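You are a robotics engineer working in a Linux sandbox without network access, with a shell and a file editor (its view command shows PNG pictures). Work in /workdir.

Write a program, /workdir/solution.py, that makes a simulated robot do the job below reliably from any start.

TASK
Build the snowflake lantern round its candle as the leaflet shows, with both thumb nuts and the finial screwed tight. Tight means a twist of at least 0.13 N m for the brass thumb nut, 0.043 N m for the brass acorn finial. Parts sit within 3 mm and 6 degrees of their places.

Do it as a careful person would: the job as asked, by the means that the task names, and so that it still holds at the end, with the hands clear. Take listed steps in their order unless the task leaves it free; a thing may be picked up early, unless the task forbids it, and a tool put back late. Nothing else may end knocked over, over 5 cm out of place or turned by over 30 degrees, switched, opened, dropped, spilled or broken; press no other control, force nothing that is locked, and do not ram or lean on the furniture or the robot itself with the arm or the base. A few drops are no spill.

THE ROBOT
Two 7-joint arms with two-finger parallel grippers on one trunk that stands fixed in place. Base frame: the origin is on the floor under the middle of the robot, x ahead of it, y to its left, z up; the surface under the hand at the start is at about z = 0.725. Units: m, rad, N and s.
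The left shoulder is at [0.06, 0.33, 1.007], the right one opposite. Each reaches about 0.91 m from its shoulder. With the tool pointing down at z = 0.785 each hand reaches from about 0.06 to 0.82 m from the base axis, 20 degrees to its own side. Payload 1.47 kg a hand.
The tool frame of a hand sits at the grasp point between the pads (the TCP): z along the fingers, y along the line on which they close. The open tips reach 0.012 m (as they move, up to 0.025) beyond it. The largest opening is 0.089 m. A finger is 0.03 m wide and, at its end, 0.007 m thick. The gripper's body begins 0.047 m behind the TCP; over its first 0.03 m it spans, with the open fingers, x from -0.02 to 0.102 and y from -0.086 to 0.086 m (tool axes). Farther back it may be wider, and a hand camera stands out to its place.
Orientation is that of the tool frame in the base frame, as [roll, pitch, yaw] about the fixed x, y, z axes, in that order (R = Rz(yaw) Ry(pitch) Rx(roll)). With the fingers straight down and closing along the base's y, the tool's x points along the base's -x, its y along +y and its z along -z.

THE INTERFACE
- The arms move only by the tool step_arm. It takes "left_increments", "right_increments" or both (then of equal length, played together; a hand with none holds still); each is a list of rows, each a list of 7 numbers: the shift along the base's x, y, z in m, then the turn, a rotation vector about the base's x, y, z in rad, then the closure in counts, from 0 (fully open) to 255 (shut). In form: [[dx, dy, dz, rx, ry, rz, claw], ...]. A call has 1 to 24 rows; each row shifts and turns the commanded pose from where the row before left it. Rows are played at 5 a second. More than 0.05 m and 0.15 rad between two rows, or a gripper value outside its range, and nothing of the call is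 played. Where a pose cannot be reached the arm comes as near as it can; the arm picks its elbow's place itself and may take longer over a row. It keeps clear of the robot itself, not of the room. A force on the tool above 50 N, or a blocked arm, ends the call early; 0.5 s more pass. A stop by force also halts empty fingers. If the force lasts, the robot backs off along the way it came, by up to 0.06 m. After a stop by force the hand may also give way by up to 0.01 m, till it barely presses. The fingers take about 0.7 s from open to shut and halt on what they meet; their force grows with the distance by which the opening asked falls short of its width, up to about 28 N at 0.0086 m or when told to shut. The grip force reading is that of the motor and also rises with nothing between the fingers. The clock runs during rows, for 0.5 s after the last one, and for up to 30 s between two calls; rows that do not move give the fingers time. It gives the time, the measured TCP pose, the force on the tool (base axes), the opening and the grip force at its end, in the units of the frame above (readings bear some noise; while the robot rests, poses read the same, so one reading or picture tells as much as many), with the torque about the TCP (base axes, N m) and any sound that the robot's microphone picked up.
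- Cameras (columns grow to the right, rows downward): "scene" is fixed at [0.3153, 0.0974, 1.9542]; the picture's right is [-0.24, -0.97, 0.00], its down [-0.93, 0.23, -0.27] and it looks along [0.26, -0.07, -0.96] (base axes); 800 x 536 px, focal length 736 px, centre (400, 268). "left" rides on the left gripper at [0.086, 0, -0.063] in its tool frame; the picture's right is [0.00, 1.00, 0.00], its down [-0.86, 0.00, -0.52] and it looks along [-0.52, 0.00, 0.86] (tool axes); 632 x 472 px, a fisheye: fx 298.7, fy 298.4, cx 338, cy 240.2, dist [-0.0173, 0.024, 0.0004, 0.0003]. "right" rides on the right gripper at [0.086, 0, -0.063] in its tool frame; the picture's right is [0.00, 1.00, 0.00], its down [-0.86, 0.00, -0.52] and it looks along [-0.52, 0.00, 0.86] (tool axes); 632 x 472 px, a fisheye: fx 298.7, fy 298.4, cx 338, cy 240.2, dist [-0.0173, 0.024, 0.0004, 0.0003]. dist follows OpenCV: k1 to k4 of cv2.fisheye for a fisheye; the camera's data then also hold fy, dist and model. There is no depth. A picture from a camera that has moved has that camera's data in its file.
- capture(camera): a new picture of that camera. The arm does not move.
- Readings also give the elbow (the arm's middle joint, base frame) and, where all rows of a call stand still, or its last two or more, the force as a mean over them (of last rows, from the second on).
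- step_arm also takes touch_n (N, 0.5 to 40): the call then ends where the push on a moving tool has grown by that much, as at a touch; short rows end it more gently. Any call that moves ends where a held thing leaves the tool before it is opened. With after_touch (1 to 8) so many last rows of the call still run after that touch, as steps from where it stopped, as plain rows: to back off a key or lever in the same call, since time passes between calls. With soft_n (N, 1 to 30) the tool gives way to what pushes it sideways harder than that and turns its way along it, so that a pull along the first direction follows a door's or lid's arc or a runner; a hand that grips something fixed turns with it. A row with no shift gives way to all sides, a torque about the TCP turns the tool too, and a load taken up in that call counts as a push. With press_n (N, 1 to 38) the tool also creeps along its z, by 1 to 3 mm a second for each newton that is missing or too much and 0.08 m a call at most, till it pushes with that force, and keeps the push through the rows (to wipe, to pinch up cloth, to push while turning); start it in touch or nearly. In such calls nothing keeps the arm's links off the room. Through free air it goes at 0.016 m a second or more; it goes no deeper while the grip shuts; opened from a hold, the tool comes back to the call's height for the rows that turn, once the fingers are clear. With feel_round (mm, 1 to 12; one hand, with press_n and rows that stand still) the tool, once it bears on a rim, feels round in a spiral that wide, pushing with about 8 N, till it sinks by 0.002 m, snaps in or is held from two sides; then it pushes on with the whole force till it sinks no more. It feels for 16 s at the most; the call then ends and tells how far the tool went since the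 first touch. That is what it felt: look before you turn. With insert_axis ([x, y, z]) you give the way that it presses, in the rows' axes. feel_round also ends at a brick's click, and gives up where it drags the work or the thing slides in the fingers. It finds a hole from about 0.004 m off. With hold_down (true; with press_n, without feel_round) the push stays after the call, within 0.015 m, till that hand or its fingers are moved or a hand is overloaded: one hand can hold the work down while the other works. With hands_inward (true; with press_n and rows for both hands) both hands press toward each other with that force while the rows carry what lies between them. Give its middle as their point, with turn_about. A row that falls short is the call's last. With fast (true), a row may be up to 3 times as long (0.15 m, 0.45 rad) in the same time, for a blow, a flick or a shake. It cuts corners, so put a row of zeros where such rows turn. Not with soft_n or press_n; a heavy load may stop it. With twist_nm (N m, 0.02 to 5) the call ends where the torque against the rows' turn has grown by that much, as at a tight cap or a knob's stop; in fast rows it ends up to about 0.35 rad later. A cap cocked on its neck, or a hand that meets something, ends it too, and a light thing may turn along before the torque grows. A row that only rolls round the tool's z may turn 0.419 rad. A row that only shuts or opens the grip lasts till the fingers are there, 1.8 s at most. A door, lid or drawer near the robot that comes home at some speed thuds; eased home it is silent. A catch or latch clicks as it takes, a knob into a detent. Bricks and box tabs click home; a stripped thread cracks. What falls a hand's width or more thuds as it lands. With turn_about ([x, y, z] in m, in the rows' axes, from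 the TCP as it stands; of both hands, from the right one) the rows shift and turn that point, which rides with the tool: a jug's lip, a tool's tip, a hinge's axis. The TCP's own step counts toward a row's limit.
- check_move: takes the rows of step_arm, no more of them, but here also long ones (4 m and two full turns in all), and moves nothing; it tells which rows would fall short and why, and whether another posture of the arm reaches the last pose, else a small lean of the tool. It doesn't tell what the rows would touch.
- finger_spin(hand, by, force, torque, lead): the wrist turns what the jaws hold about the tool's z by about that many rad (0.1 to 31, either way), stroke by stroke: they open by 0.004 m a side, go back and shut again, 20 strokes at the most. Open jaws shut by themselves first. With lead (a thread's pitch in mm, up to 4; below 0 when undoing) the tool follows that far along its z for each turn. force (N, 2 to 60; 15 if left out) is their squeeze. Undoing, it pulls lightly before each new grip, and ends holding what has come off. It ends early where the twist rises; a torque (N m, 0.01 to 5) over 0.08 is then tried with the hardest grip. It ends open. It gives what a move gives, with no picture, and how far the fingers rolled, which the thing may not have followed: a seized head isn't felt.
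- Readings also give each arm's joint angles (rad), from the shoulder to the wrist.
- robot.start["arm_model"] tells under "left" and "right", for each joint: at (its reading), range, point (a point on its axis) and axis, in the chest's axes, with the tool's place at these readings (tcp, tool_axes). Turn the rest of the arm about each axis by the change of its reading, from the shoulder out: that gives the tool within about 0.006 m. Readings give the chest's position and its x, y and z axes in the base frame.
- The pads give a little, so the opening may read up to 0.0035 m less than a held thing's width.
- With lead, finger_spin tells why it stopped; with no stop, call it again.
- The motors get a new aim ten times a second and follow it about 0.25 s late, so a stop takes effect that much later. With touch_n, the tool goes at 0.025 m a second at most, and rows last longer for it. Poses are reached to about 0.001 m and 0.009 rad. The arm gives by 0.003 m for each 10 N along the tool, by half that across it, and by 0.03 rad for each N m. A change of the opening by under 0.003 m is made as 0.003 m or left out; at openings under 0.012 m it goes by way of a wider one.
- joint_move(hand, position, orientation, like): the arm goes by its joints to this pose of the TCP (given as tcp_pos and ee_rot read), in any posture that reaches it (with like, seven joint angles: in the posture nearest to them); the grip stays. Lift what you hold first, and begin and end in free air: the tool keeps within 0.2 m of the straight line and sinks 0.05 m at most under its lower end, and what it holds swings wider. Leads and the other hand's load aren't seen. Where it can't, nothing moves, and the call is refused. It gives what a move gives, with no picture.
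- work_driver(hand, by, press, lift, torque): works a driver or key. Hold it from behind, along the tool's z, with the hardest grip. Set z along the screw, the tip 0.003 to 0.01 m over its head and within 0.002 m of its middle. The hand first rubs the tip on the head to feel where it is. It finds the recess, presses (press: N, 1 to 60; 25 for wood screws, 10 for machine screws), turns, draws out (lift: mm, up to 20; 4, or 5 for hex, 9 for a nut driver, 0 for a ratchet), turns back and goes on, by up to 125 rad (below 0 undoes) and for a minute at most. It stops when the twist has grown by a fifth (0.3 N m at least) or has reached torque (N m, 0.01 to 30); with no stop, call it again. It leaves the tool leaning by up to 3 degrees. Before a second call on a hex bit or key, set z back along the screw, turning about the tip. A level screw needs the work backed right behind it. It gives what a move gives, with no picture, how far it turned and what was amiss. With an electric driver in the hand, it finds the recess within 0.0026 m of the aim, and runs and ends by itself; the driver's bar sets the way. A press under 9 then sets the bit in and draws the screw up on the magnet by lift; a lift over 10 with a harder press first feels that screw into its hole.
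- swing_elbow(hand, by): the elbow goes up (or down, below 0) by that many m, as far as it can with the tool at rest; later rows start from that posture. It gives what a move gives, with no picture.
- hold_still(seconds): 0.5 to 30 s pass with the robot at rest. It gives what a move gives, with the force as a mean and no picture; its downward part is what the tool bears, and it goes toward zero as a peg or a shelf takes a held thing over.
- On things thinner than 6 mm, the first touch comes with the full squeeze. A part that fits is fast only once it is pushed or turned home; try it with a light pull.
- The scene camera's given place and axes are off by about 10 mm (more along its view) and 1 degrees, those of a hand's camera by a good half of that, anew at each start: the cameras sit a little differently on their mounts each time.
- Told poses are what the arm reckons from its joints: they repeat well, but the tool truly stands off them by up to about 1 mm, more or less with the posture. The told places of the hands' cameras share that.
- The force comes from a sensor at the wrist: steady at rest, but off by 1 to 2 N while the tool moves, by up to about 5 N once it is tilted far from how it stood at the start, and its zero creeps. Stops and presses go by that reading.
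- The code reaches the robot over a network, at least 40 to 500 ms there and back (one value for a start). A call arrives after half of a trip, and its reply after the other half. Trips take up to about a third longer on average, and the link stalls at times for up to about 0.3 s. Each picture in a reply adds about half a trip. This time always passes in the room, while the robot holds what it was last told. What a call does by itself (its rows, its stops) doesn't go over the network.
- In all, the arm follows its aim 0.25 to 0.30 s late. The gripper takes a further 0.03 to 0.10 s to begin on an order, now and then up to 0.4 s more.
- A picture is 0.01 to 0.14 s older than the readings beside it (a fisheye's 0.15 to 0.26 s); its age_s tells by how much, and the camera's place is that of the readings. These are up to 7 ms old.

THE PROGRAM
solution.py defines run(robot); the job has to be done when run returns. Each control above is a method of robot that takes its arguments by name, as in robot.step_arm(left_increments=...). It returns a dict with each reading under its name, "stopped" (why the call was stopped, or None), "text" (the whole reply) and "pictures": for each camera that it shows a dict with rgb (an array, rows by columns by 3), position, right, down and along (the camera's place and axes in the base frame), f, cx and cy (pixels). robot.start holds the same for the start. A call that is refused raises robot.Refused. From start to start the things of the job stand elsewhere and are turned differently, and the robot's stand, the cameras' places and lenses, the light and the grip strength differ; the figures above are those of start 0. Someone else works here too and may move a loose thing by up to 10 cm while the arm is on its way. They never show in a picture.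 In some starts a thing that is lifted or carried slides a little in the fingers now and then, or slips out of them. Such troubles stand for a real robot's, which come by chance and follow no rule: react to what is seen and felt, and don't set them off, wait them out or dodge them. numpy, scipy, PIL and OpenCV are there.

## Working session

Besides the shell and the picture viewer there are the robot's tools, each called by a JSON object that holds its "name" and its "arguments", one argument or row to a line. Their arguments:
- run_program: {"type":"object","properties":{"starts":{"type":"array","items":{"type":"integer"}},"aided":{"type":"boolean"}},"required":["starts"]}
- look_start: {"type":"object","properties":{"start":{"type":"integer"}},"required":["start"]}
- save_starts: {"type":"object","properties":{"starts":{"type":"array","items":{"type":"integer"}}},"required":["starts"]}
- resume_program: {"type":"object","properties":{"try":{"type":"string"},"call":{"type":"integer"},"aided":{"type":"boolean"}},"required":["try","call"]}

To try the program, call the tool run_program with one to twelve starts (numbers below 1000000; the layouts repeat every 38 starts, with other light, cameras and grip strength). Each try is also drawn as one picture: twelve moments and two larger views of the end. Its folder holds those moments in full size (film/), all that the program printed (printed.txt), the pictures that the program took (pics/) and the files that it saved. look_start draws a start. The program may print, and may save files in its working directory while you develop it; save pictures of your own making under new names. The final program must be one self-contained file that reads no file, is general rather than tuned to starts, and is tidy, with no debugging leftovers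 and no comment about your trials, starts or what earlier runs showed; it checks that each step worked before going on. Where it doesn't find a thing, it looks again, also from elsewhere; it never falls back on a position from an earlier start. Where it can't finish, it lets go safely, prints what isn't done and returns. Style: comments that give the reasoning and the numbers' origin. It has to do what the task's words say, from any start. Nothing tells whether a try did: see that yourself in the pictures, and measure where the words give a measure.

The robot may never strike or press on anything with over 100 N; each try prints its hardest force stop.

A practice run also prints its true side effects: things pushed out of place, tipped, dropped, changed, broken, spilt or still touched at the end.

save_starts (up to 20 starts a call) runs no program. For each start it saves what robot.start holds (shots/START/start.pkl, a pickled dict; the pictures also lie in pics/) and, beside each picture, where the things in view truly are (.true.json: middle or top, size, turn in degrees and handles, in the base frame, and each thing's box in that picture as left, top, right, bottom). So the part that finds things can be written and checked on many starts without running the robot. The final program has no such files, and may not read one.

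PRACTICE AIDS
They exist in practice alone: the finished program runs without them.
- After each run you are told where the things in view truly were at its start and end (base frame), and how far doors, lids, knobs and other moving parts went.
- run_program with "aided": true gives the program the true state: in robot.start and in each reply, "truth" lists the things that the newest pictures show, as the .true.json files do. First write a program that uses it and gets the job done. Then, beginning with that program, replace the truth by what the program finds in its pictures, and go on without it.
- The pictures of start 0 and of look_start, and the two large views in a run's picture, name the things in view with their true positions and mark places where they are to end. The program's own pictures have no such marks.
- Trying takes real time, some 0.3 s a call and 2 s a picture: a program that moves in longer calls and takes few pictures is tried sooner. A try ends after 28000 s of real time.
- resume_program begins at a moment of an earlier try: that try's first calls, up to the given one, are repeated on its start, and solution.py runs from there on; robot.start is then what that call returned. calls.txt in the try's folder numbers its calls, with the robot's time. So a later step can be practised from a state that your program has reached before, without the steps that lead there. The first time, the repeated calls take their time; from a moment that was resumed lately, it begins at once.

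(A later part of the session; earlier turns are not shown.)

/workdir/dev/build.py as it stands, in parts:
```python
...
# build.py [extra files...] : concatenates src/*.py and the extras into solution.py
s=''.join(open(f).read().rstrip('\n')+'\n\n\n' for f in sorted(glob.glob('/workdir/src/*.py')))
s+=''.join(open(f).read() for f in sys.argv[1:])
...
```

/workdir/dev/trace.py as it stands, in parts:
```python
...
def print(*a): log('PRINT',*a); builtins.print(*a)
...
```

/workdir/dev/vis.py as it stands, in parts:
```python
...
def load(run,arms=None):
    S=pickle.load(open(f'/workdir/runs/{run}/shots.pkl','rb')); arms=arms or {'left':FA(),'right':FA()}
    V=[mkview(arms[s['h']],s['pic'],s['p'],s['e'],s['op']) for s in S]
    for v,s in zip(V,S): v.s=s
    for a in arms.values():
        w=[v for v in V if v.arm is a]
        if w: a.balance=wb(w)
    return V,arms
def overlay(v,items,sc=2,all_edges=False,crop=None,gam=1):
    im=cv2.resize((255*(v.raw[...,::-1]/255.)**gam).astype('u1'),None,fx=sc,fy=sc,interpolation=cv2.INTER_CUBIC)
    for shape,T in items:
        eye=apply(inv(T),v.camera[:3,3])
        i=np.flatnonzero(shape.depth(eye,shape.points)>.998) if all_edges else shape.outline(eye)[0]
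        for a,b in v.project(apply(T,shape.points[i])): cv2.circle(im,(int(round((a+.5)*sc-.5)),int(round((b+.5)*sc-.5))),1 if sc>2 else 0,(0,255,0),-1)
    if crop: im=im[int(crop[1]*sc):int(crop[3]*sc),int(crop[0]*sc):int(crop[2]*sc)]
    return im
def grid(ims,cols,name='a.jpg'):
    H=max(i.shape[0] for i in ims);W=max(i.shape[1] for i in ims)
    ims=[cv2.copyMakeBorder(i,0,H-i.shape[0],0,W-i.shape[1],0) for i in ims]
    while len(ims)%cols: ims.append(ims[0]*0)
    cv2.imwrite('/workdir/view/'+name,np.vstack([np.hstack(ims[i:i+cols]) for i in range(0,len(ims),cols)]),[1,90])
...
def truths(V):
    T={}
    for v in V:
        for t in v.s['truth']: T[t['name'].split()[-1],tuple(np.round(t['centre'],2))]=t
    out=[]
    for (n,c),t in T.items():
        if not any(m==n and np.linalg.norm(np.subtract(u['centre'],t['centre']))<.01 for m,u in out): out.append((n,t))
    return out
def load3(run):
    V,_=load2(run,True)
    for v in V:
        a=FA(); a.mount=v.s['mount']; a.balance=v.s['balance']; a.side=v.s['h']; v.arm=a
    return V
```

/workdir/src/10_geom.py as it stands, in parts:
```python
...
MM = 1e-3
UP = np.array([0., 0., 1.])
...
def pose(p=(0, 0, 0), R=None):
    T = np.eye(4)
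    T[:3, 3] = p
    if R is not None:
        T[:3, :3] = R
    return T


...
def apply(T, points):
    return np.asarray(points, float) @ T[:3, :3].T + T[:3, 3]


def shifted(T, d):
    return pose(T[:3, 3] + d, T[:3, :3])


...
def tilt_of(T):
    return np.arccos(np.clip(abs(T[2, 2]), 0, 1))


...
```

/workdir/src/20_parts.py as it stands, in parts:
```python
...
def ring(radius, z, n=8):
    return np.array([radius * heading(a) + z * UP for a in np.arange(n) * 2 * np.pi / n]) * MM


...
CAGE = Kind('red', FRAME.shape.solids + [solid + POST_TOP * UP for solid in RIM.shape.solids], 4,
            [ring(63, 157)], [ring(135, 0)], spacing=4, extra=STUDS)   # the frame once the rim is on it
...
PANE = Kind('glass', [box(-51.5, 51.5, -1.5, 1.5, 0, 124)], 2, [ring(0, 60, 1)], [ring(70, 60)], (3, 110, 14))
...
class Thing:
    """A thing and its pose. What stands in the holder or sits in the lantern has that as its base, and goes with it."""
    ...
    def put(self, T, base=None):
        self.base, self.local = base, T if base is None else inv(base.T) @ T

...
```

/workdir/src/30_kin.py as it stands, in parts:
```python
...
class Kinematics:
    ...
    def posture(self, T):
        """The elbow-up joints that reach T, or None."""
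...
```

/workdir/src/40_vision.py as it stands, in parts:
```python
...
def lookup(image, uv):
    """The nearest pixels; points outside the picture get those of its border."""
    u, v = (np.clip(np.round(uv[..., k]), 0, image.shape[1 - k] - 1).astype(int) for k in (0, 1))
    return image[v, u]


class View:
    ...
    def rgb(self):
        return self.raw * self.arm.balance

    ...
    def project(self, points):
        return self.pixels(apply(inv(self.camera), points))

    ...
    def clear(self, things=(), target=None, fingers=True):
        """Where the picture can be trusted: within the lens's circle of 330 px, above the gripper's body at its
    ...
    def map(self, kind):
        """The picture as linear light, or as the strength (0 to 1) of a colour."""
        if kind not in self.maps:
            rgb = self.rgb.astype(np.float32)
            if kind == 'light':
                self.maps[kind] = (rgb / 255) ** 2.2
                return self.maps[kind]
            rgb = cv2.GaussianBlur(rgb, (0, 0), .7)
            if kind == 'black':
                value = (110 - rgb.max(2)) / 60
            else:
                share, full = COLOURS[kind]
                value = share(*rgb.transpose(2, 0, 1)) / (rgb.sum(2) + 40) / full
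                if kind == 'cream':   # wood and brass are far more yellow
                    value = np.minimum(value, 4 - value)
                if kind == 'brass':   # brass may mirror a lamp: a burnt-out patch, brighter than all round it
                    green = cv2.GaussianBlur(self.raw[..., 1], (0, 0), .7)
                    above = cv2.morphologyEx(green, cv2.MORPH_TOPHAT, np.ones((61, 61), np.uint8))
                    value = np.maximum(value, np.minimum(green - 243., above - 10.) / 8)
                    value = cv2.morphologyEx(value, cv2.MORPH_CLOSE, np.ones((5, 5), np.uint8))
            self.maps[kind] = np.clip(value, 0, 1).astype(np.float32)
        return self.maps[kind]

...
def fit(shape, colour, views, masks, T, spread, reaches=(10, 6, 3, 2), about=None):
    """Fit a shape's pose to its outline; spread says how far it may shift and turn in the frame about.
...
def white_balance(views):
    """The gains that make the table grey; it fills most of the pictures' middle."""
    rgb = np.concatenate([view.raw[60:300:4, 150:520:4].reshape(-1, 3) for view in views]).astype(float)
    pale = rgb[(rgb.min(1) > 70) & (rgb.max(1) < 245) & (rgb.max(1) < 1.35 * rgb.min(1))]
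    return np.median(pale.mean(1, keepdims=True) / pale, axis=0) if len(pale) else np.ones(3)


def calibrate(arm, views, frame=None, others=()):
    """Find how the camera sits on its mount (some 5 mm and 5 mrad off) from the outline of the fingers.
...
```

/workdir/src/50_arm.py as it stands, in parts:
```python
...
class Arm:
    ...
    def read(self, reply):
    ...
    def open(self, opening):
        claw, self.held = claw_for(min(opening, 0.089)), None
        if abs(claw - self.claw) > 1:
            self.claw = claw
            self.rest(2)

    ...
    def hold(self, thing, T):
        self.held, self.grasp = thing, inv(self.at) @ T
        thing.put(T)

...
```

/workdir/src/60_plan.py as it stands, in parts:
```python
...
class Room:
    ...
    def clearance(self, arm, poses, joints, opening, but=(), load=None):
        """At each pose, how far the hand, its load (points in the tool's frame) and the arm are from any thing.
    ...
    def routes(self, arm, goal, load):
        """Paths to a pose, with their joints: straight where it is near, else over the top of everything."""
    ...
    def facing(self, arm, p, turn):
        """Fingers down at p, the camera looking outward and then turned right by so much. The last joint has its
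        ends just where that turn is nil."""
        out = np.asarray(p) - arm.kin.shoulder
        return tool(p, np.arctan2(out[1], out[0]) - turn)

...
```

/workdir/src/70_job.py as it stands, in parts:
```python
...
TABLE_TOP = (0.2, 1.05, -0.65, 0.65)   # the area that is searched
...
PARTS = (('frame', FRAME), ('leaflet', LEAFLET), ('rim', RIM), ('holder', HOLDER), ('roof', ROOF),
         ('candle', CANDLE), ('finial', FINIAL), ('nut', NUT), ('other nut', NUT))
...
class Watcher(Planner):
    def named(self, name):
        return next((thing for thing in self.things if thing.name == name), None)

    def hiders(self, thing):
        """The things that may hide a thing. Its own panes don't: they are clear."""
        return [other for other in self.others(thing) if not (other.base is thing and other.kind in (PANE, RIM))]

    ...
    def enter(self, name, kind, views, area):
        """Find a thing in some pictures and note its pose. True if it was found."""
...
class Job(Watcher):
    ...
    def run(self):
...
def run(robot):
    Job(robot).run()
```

View /workdir/view/a.jpg

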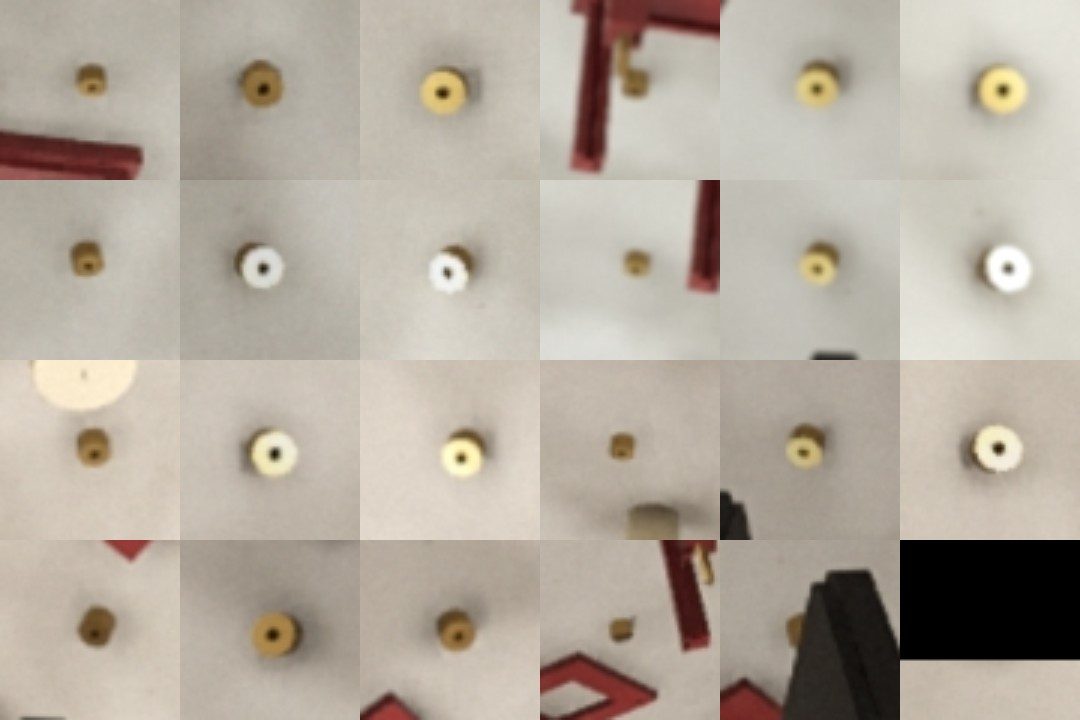

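```bash
cd /workdir; cat > dev/t14.py <<'EOF'
exec(open('/workdir/dev/vis.py').read())
for run,p,ks in(('025_start3',(.381,-.1,.739),(1,2,4,5)),('025_start8',(.438,-.122,.739),(1,2,5))):
    V=load3(run)
    for k in ks:
        v=V[k]; u=v.project(np.array(p)+ring(6,0)); g=cv2.GaussianBlur(v.raw[...,1],(0,0),.7); above=cv2.morphologyEx(g,cv2.MORPH_TOPHAT,np.ones((61,61),'u1'))
        print(run,k,np.median(lookup(v.raw,u),0),np.median(lookup(above,u)),v.raw.reshape(-1,3).max(0),np.percentile(above[60:300,150:520],[50,90,95]))
EOF
python dev/t14.py; grep -B12 -m1 'no free way' runs/025_start3/log.txt | cut -c1-200; sed -n 120,126p runs/025_start3/calls.txt | cut -c1-300; cat dev/mock0.py
```

```text
025_start3 1 [187.  184.5 174. ] 25.0 [223 223 220] [10. 44. 84.]
025_start3 2 [240.  240.  235.5] 62.5 [247 246 243] [12. 38. 64.]
025_start3 4 [193.5 189.5 160. ] 57.5 [243 245 240] [13. 56. 72.]
025_start3 5 [229.  229.5 223. ] 55.5 [255 255 255] [13. 66. 96.]
025_start8 1 [239.5 234.  200.5] 58.0 [244 238 220] [ 10.  84. 101.]
025_start8 2 [237.5 229.  193.5] 60.0 [255 255 251] [13. 43. 63.]
025_start8 5 [244.5 238.  208. ] 72.0 [250 242 223] [  7.  84. 105.]
 184.4 c100   look 20 right <0.4926 0.1313 0.9906 y1.4 t0.2>
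 189.5 c104   look 21 right <0.5168 0.1536 0.9897 y-90.1 t0.3>
 189.5 c104   park right
 197.9 c108   swing_elbow {'hand': 'left', 'by': 0.051741750177515033}
 201.7 c111   look 22 left <0.5385 0.1040 0.9900 y122.1 t0.5>
 205.0 c113   swing_elbow {'hand': 'left', 'by': 0.06307211986078354}
 208.4 c116   look 23 left <0.4964 0.1151 0.9897 y30.6 t0.3>
 213.8 c120   look 24 left <0.5111 0.1577 0.9898 y-66.7 t0.3>
 218.9 c124   look 25 left <0.5504 0.1411 0.9902 y-158.9 t0.4>
 218.9 c124  build_in candle
 218.9 c124   take right candle <0.5803 -0.0127 0.8124 y-118.6 t0.0>
 218.9 c124    park left
 218.9 c124  PRINT Setback: no free way for the left arm
120 213.9 s capture
121 215.5 s step_arm
122 215.6 s check_move
123 218.9 s step_arm
124 219.0 s capture
125 221.4 s step_arm
126 221.5 s check_move
import sys,pickle,numpy as np,runpy,json,os
G=runpy.run_path('/workdir/solution.py'); globals().update({k:v for k,v in G.items() if not k.startswith('__')})
class Robot:
    class Refused(Exception): pass
    def __init__(s,n):
        s.start=d=pickle.load(open(f'/workdir/shots/{n}/start.pkl','rb')); s.r=dict(d); s.n=0
        s.K={h:Kinematics(d['arm_model'][h],np.array([0,0,1.007])) for h in ('left','right')}; s.truth=json.load(open(f'/workdir/shots/{n}/pics/000_scene.true.json'))['things']
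    def T(s,h): return pose(s.r[h+'_tcp_pos'],Rotation.from_euler('xyz',s.r[h+'_ee_rot']).as_matrix())
    def set(s,h,T,q): s.r.update({h+'_tcp_pos':T[:3,3],h+'_ee_rot':Rotation.from_matrix(T[:3,:3]).as_euler('xyz'),h+'_joint angles':q})
    def step_arm(s,**kw):
        h='left' if 'left_increments' in kw else 'right'; s.n+=1; json.dumps(kw)
        for r in kw[h+'_increments']:
            assert np.linalg.norm(r[:3])<.05 and np.linalg.norm(r[3:6])<.15
            T=s.T(h); T=pose(T[:3,3]+r[:3],rotation(r[3:6])@T[:3,:3]); s.set(h,T,s.K[h].solve(T,s.r[h+'_joint angles'])); s.r[h+'_opening']=.089*(1-r[6]/255)
        return s.r
    def check_move(s,**kw): return {}
    def joint_move(s,hand,position,orientation,like): s.r[hand+'_joint angles']=like; return s.r
    def capture(s,camera): return dict(s.r,truth=s.truth)
os.chdir('/tmp')
for n in map(int,sys.argv[1:]):
    r=Robot(n); run(r); print(n,'calls',r.n)
```

```bash
cd /workdir; cat > dev/off.py <<'EOF'
import glob,pickle,sys,time
for f in sorted(glob.glob('/workdir/src/*.py')): exec(compile(open(f).read(),f,'exec'))
exec(open('/workdir/dev/vis.py').read().split('\n',1)[1])
KINDS=dict(PARTS); KINDS['pane']=PANE
class NoRobot:
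    class Refused(Exception): pass
    def __init__(s,n): s.start=pickle.load(open(f'/workdir/shots/{n%38}/start.pkl','rb'))
    def check_move(s,**k): return {}
def state(run,k,V=None):
    """a Job as it was at look k"""
    V=V or load3(run); s=V[k].s; J=Job(NoRobot(int(run.split('start')[1])))
    for n,T,b,lost,held in s['things']:
        t=Thing(n,KINDS[n],T); t.lost=lost; t._b=b; J.things.append(t)
        if held: J._held=t
    for t in J.things:
        if t._b: t.put(t.T,J.named(t._b))
    J.frame=J.named('frame')
    if J.named('rim') and J.named('rim').base: J.frame.kind=CAGE
    a=J.arms[s['h']=='right']; a.at=s['at']; a.opening=s['op']; a.mount=s['mount']; a.balance=s['balance']; a.joints=s.get('joints',a.kin.posture(a.at))
    if hasattr(J,'_held'): a.hold(J._held,J._held.T)
    V[k].arm=a
    return J,a,V
EOF
cat > dev/t15.py <<'EOF'
exec(open('/workdir/dev/off.py').read())
J,a,V=state('025_start3',25); print(a.joints.round(2),a.kin.range.round(2).tolist())
home = J.facing(a, (0.36, 0.55, 1.06), np.pi / 2)
for path,joints in J.routes(a,home,None):
    print(len(path),joints[-1].round(2),(J.clearance(a,path,joints,a.opening)*1e3).round())
EOF
python dev/t15.py; ls shots | wc -l; ls runs/025_start3/pics | tail -2
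```

```text
[ 0.37  0.17  0.    1.77  0.01  1.2  -2.41] [[-3.05, 3.05], [-2.02, 2.06], [-3.05, 3.05], [-0.05, 3.16], [-3.05, 3.05], [-1.66, 3.11], [-3.05, 3.05]]
36 [-0.46 -0.37 -0.14  2.14 -0.05  1.37  1.62] [55. 55. 55. 55. 55. 55. 55. 55. 55. 55. 55. 55. 55. 55. 55. 55. 55. 55.
 55. 55. 55. 55. 55. 55. 55. 55. 55. 55. 55. 55. 55. 55. 55. 55. 55. 55.]
36 [-0.46 -0.37 -0.14  2.14 -0.05  1.37  1.62] [55. 55. 55. 55. 55. 55. 55. 55. 55. 55. 55. 55. 55. 55. 55. 55. 55. 55.
 55. 55. 55. 55. 55. 55. 55. 55. 55. 55. 55. 55. 55. 55. 55. 55. 55. 55.]
37 [-0.47 -0.37 -0.14  2.14 -0.05  1.37  1.62] [55. 55. 55. 55. 55. 55. 55. 55. 55. 55. 55. 55. 55. 55. 55. 55. 55. 55.
 55. 55. 55. 55. 55. 55. 55. 55. 55. 55. 55. 55. 55. 55. 55. 55. 55. 55.
 55.]
42 [-1.04 -0.39  0.33  2.13  0.13  1.38  1.45] [55. 55. 55. 55. 55. 55. 55. 55. 55. 55. 55. 55. 55. 55. 55. 55. 55. 55.
 55. 55. 55. 55. 55. 55. 55. 55. 55. 55. 55. 55. 55. 55. 55. 55. 55. 55.
 55. 55. 55. 55. 55. 55.]
38
445_left.json
445_left.png
```

```bash
cd /workdir; cat > solution.py <<'EOF'
def run(robot):
    for k in ('left_joint angles','left_elbow','right_joint angles'): print(k,robot.start[k])
    print(list(robot.start))
EOF
```

```text
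(no output)
```

{"name": "resume_program", "arguments": {
  "try": "025_start3",
  "call": 124
}}

```text
start 3: the program ran to its end; ended at 219 s after 0 calls; force stops 0; side effects: none; picture: runs/026_start3/film.png
truly, at the start (base frame, m): red lantern frame middle [0.523, 0.13, 0.81], turned -102.0 degrees; cream church candle middle [0.58, -0.011, 0.772], turned -1.0 degrees; snowflake pane middle [0.593, 0.332, 0.793], turned -90.0 degrees; snowflake pane middle [0.641, 0.332, 0.793], turned -90.0 degrees; snowflake pane middle [0.685, 0.332, 0.793], turned -90.0 degrees; snowflake pane middle [0.733, 0.332, 0.793], turned -90.0 degrees; red top rim middle [0.747, -0.23, 0.731], turned 45.0 degrees; green lantern roof middle [0.424, 0.494, 0.761], turned 77.0 degrees; brass thumb nut middle [0.476, -0.015, 0.732], turned 119.0 degrees; brass thumb nut middle [0.381, -0.1, 0.732], turned -92.0 degrees; brass acorn finial middle [0.706, 0.15, 0.737], turned -180.0 degrees; pane holder middle [0.663, 0.332, 0.739], turned -90.0 degrees
truly, at the end (base frame, m): red lantern frame middle [0.523, 0.13, 0.81], turned -102.0 degrees; cream church candle middle [0.58, -0.011, 0.772], turned -1.0 degrees; snowflake pane middle [0.593, 0.332, 0.793], turned -90.0 degrees; snowflake pane middle [0.641, 0.332, 0.793], turned -90.0 degrees; snowflake pane middle [0.685, 0.332, 0.793], turned -90.0 degrees; snowflake pane middle [0.733, 0.332, 0.793], turned -90.0 degrees; red top rim middle [0.747, -0.23, 0.731], turned 45.0 degrees; green lantern roof middle [0.424, 0.494, 0.761], turned 77.0 degrees; brass thumb nut middle [0.476, -0.015, 0.732], turned 119.0 degrees; brass thumb nut middle [0.381, -0.1, 0.732], turned -92.0 degrees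; brass acorn finial middle [0.706, 0.15, 0.737], turned -180.0 degrees; pane holder middle [0.663, 0.332, 0.739], turned -90.0 degrees; snowflake lantern leaflet middle [0.879, 0.15, 0.858], turned -90.0 degrees
left_joint angles [-2.073, -0.23, 2.363, 1.763, 0.178, 1.216, -2.532]
left_elbow [0.142, 0.2573, 1.284]
right_joint angles [0.358, -0.553, -0.761, 2.119, -0.372, 1.456, -1.211]
['stopped', 'text', 'time_s', 'left_tcp_pos', 'left_ee_rot', 'left_ft_force', 'left_wrist_torque', 'left_opening', 'left_grasp_force', 'left_joint angles', 'left_elbow', 'right_tcp_pos', 'right_ee_rot', 'right_ft_force', 'right_wrist_torque', 'right_opening', 'right_grasp_force', 'right_joint angles', 'right_elbow', 'chest position', 'chest axes', 'taken', 'pictures', 'arm_model']
```

```bash
cd /workdir; python - <<'EOF'
s=open('src/40_vision.py').read()
old=s[s.index("                if kind == 'brass':   # brass may"):s.index("            self.maps[kind] = np.clip(value")]
new='''                if kind == 'brass':   # brass may mirror a lamp: a small patch, brighter than the table round it
                    green, pale = rgb[..., 1], (rgb.min(2) > 90).astype(np.float32)
                    table = cv2.blur(green * pale, (91, 91)) / (cv2.blur(pale, (91, 91)) + 1e-3) + 1
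                    patch = cv2.morphologyEx(green, cv2.MORPH_TOPHAT, np.ones((61, 61), np.uint8))
                    value = np.maximum(value, np.minimum((green / table - 1.13) / .08, (patch - 20) / 10))
                    value = cv2.morphologyEx(value, cv2.MORPH_CLOSE, np.ones((5, 5), np.uint8))
'''
s=s.replace(old,new)
open('src/40_vision.py','w').write(s)
EOF
cat > dev/t16.py <<'EOF'
exec(open('/workdir/dev/off.py').read())
# brass detection in the first survey of each run
for run in sys.argv[1:]:
    run=run.split('/')[-1]; V=load3(run); J,a,V=state(run,len(V)-1 if len(V)<7 else 6,V)
    for h in('left','right'):
        own=[v for v in V[:6] if v.s['h']==h]; A=FA(); A.balance=white_balance(own)
        for v in own: v.arm=A
        calibrate(A,own)
    J.things=[t for t in J.things if t.kind.colour!='brass']
    tr=[t for n,t in truths(V[:6]) if n in('nut','finial')]; out=[]
    for name,kind in PARTS[-3:]:
        ok=J.enter(name,kind,V[:6],TABLE_TOP)
        if ok:
            t=J.named(name); out.append((name,round(1e3*min(np.linalg.norm((t.middle-u['centre'])[:2]) for u in tr if name.split()[-1] in u['name']),1),t.lies))
        else: out.append((name,'MISSING'))
    print(run,out,flush=True)
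EOF
python dev/t16.py runs/025_start{0,1,2,3,4,5} > /tmp/a.txt 2>&1 & python dev/t16.py runs/025_start{6,7,8,9,10,11} > /tmp/b.txt 2>&1; wait; cat /tmp/a.txt /tmp/b.txt | sed 's/np.float64//g;s/np.//g'
cat > dev/t17.py <<'EOF'
exec(open('/workdir/dev/off.py').read())
import collections
R=collections.defaultdict(list)
DZ={'roof':-.0053,'candle':-.0005}
for run in sys.argv[1:]:
    run=run.split('/')[-1]; V=load3(run); last=None
    for k,v in enumerate(V):
        h=[t for t in v.s['things'] if t[4]]
        if not h or h[0][0] in('pane','frame') or h[0][0]==last: last=h and h[0][0]; continue
        last=h[0][0]; J,a,_=state(run,k,V); th=a.held; T0=th.T.copy()
        tr=[t for t in v.s['truth'] if th.name.split()[-1] in t['name']]
        if not tr or th.lies: continue
        c=min((np.array(t['centre']) for t in tr),key=lambda c:np.linalg.norm(c-th.middle))+DZ.get(th.name,0)*UP
        masks=[v.clear(J.hiders(th),th)]
        for name,sx,sz,seeds in(('old',4,2,(0,)),('A',2,6,(0,6,12)),('B',1.2,8,(0,6,12))):
            for slide in(0,5,10):
                T1=shifted(T0,slide*MM*UP); res=[]
                for d in seeds:
                    T=shifted(T1,-d*MM*UP); about=pose(apply(T,th.kind.held_at*UP),a.at[:3,:3]); about[:3,3]-=a.at[:3,1]*(a.at[:3,1]@(about[:3,3]-a.at[:3,3]))
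                    res.append(fit(th.kind.shape,th.kind.colour,[v],masks,T,[sx*MM,.5*MM,sz*MM,.01,.03,.01],(16,10,5,3,2),about))
                T,sh=max(zip(res,seeds),key=lambda r:r[0][1]-.002*r[1])[0]; e=a.at[:3,:3].T@(apply(T,th.kind.height/2*UP)-c)*1e3
                R[th.name.split()[-1],name,slide].append([*e,sh,np.degrees(tilt_of(T))])
for k in sorted(R):
    r=np.array(R[k]); print(k,len(r),'mean',r.mean(0).round(1),'sd',r.std(0).round(1),'max',abs(r).max(0).round(1)[[0,2]],'minshare',r[:,3].min().round(2))
EOF
time python dev/t17.py runs/025_start{0,2,4,5,6,7,9,10,11} runs/024_start27
```

```text
025_start0 [('finial', (0.8), True_), ('nut', (2.4), False_), ('other nut', (2.5), False_)]
025_start1 [('finial', (2.6), True_), ('nut', (0.7), False_), ('other nut', (0.6), False_)]
025_start2 [('finial', (1.2), True_), ('nut', (1.8), False_), ('other nut', (1.1), False_)]
025_start3 [('finial', (2.7), True_), ('nut', (2.6), False_), ('other nut', (2.4), False_)]
025_start4 [('finial', (0.8), True_), ('nut', (0.9), False_), ('other nut', (0.4), False_)]
025_start5 [('finial', (2.0), True_), ('nut', (4.9), False_), ('other nut', (4.0), False_)]
025_start6 [('finial', (1.4), True_), ('nut', (1.2), False_), ('other nut', (4.0), False_)]
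025_start7 [('finial', (5.0), True_), ('nut', (3.7), False_), ('other nut', (2.9), False_)]
025_start8 [('finial', (0.7), True_), ('nut', (2.4), False_), ('other nut', (1.0), False_)]
025_start9 [('finial', (3.1), True_), ('nut', (3.7), False_), ('other nut', (3.4), False_)]
025_start10 [('finial', (2.1), True_), ('nut', (4.7), False_), ('other nut', (0.6), False_)]
025_start11 [('finial', (2.1), True_), ('nut', (1.5), False_), ('other nut', (1.0), False_)]
('candle', 'A', 0) 12 mean [ 0.8  0.4 -1.1  0.9  1. ] sd [0.9 0.5 0.9 0.1 0.4] max [2.7 2.6] minshare 0.67
('candle', 'A', 5) 12 mean [ 0.8  0.4 -1.1  0.9  1. ] sd [0.9 0.5 0.9 0.1 0.4] max [2.7 2.6] minshare 0.67
('candle', 'A', 10) 12 mean [ 0.9  0.4 -1.1  0.9  1. ] sd [0.9 0.5 0.9 0.1 0.4] max [2.7 2.6] minshare 0.68
('candle', 'B', 0) 12 mean [ 0.7  0.4 -1.1  0.9  0.9] sd [0.7 0.5 0.8 0.1 0.4] max [2.  2.3] minshare 0.69
('candle', 'B', 5) 12 mean [ 0.8  0.4 -1.1  0.9  0.9] sd [0.7 0.5 0.8 0.1 0.4] max [2.  2.3] minshare 0.67
('candle', 'B', 10) 12 mean [ 0.8  0.4 -1.1  0.9  0.9] sd [0.8 0.5 0.8 0.1 0.4] max [2.1 2.3] minshare 0.69
('candle', 'old', 0) 12 mean [ 0.8  0.4 -1.1  0.9  1.1] sd [1.  0.5 0.9 0.1 0.5] max [2.9 2.7] minshare 0.67
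('candle', 'old', 5) 12 mean [ 1.   0.4 -1.3  0.9  1. ] sd [0.9 0.5 0.9 0.1 0.5] max [3.  2.7] minshare 0.65
('candle', 'old', 10) 12 mean [ 1.3  0.5 -1.8  0.9  1.1] sd [0.9 0.6 1.3 0.1 0.5] max [3.1 4.8] minshare 0.65
('finial', 'A', 0) 18 mean [ 0.2 -0.  -0.5  0.9  0.4] sd [0.6 0.3 0.7 0.1 0.4] max [1.8 1.5] minshare 0.75
('finial', 'A', 5) 18 mean [ 0.3 -0.  -0.5  0.9  0.5] sd [0.7 0.3 0.8 0.1 0.3] max [1.9 1.7] minshare 0.75
('finial', 'A', 10) 18 mean [ 0.5 -0.  -0.7  0.9  0.6] sd [0.7 0.3 0.8 0.1 0.4] max [2.1 1.9] minshare 0.75
('finial', 'B', 0) 18 mean [ 0.2 -0.  -0.4  0.9  0.5] sd [0.6 0.3 0.7 0.1 0.4] max [1.7 1.6] minshare 0.77
('finial', 'B', 5) 18 mean [ 0.2 -0.  -0.4  0.9  0.8] sd [0.7 0.3 0.9 0.1 0.5] max [1.7 1.6] minshare 0.75
('finial', 'B', 10) 18 mean [ 0.4 -0.  -0.5  0.9  0.9] sd [1.  0.3 1.  0.1 0.8] max [2.3 2.4] minshare 0.75
('finial', 'old', 0) 18 mean [ 0.1 -0.  -0.3  0.9  0.5] sd [0.7 0.3 0.7 0.1 0.3] max [1.6 1.5] minshare 0.75
('finial', 'old', 5) 18 mean [ 1.3 -0.  -1.4  0.9  0.5] sd [1.1 0.4 1.1 0.1 0.2] max [3.4 3.8] minshare 0.71
('finial', 'old', 10) 18 mean [ 2.8 -0.1 -2.9  0.9  1.2] sd [2.3 0.4 2.2 0.1 0.6] max [8.  8.3] minshare 0.61
('nut', 'A', 0) 22 mean [-0.1  0.  -0.2  0.9  0.2] sd [0.6 0.4 0.5 0.2 0.1] max [1.9 1.2] minshare 0.0
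('nut', 'A', 5) 22 mean [ 0.1  0.  -0.6  0.9  0.2] sd [0.6 0.4 0.9 0.2 0.1] max [1.9 4.2] minshare 0.0
('nut', 'A', 10) 22 mean [ 0.1  0.  -0.8  0.9  0.3] sd [0.7 0.4 1.9 0.2 0.1] max [1.9 9.2] minshare 0.0
('nut', 'B', 0) 22 mean [-0.   0.  -0.2  0.9  0.2] sd [0.6 0.4 0.4 0.2 0.2] max [1.9 1.1] minshare 0.0
('nut', 'B', 5) 22 mean [-0.   0.  -0.4  0.9  0.3] sd [0.7 0.4 0.9 0.2 0.3] max [1.9 4.2] minshare 0.0
('nut', 'B', 10) 22 mean [ 0.   0.  -0.7  0.9  0.3] sd [0.7 0.4 1.9 0.2 0.3] max [1.9 9.2] minshare 0.0
('nut', 'old', 0) 22 mean [-0.1  0.  -0.2  0.9  0.2] sd [0.7 0.4 0.4 0.2 0.1] max [1.9 1.1] minshare 0.0
('nut', 'old', 5) 22 mean [ 1.8  0.  -2.1  0.9  0.5] sd [1.6 0.4 1.3 0.2 0.3] max [4.8 4.2] minshare 0.0
('nut', 'old', 10) 22 mean [ 1.4  0.  -6.9  0.4  0.5] sd [3.3 0.4 3.4 0.4 0.4] max [ 8.6 10.5] minshare 0.0
('rim', 'A', 0) 9 mean [0.1 0.1 0.  1.  0.5] sd [0.5 0.3 0.5 0.1 0.2] max [1.3 1.1] minshare 0.83
('rim', 'A', 5) 9 mean [0.1 0.1 0.  1.  0.5] sd [0.5 0.3 0.5 0.  0.2] max [1.4 1.1] minshare 0.83
('rim', 'A', 10) 9 mean [ 0.1  0.1 -0.   1.   0.5] sd [0.5 0.3 0.5 0.  0.2] max [1.4 1.1] minshare 0.9
('rim', 'B', 0) 9 mean [0.1 0.1 0.  1.  0.5] sd [0.5 0.3 0.5 0.1 0.2] max [1.4 1.1] minshare 0.84
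('rim', 'B', 5) 9 mean [0.1 0.1 0.  1.  0.5] sd [0.5 0.3 0.5 0.  0.2] max [1.4 1.1] minshare 0.84
('rim', 'B', 10) 9 mean [ 0.1  0.1 -0.   1.   0.5] sd [0.5 0.3 0.5 0.  0.2] max [1.4 1.1] minshare 0.89
('rim', 'old', 0) 9 mean [0.1 0.1 0.  1.  0.5] sd [0.5 0.3 0.5 0.1 0.2] max [1.4 1.1] minshare 0.84
('rim', 'old', 5) 9 mean [ 0.1  0.1 -0.   1.   0.5] sd [0.5 0.3 0.5 0.  0.2] max [1.4 1.1] minshare 0.9
('rim', 'old', 10) 9 mean [ 0.2  0.1 -0.1  1.   0.5] sd [0.5 0.3 0.5 0.  0.2] max [1.4 1. ] minshare 0.91
('roof', 'A', 0) 13 mean [ 0.   0.1 -0.   1.   0.4] sd [0.5 0.4 0.8 0.  0.6] max [1.  2.3] minshare 0.89
('roof', 'A', 5) 13 mean [ 0.   0.1 -0.   1.   0.4] sd [0.5 0.4 0.8 0.  0.6] max [1.  2.3] minshare 0.89
('roof', 'A', 10) 13 mean [ 0.   0.1 -0.   1.   0.4] sd [0.5 0.4 0.8 0.  0.5] max [1.  2.3] minshare 0.89
('roof', 'B', 0) 13 mean [ 0.   0.1 -0.   1.   0.4] sd [0.5 0.4 0.8 0.  0.6] max [1.  2.2] minshare 0.89
('roof', 'B', 5) 13 mean [ 0.   0.1 -0.   1.   0.4] sd [0.5 0.4 0.8 0.  0.5] max [1.  2.2] minshare 0.89
('roof', 'B', 10) 13 mean [ 0.1  0.1 -0.1  1.   0.4] sd [0.5 0.4 0.8 0.  0.5] max [1.  2.2] minshare 0.89
('roof', 'old', 0) 13 mean [ 0.   0.1 -0.   1.   0.4] sd [0.5 0.4 0.8 0.  0.6] max [1.  2.3] minshare 0.89
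('roof', 'old', 5) 13 mean [ 0.   0.1 -0.1  1.   0.4] sd [0.5 0.4 0.8 0.  0.5] max [1.  2.2] minshare 0.89
('roof', 'old', 10) 13 mean [ 0.1  0.1 -0.1  1.   0.4] sd [0.5 0.4 0.8 0.  0.5] max [1.  2.2] minshare 0.89
real	0m23.490s
user	0m23.461s
sys	0m0.220s
```

```bash
cd /workdir; cat > dev/t18.py <<'EOF'
exec(open('/workdir/dev/off.py').read())
ims=[]
for run,n in(('025_start1',0),('025_start2',0),('025_start5',1),('025_start8',-1),('025_start9',1),('025_start11',2)):
    V=load3(run); ks=[k for k,v in enumerate(V) if any(t[4] and t[0]=='pane' for t in v.s['things'])]
    k=ks[n] if n>=0 else [k for k in ks if int(V[k].s['tag'])>=264][0]
    v=V[k]; T=[t[1] for t in v.s['things'] if t[4]][0]
    im=overlay(v,[],sc=2,gam=.8)
    for c in [(x,0,z) for x in(-.0515,.0515) for z in(0,.124)]:
        u=v.project(apply(T,c))*2
        for s in(-1,1): cv2.line(im,(int(u[0]+s*25),int(u[1])),(int(u[0]+s*45),int(u[1])),(0,255,0),1)
    cx=int(v.project(T[:3,3])[0]*2); ims.append(im[100:944,cx-105:cx+105])
grid(ims,6)
EOF
python dev/t18.py
```

```text
(no output)
```

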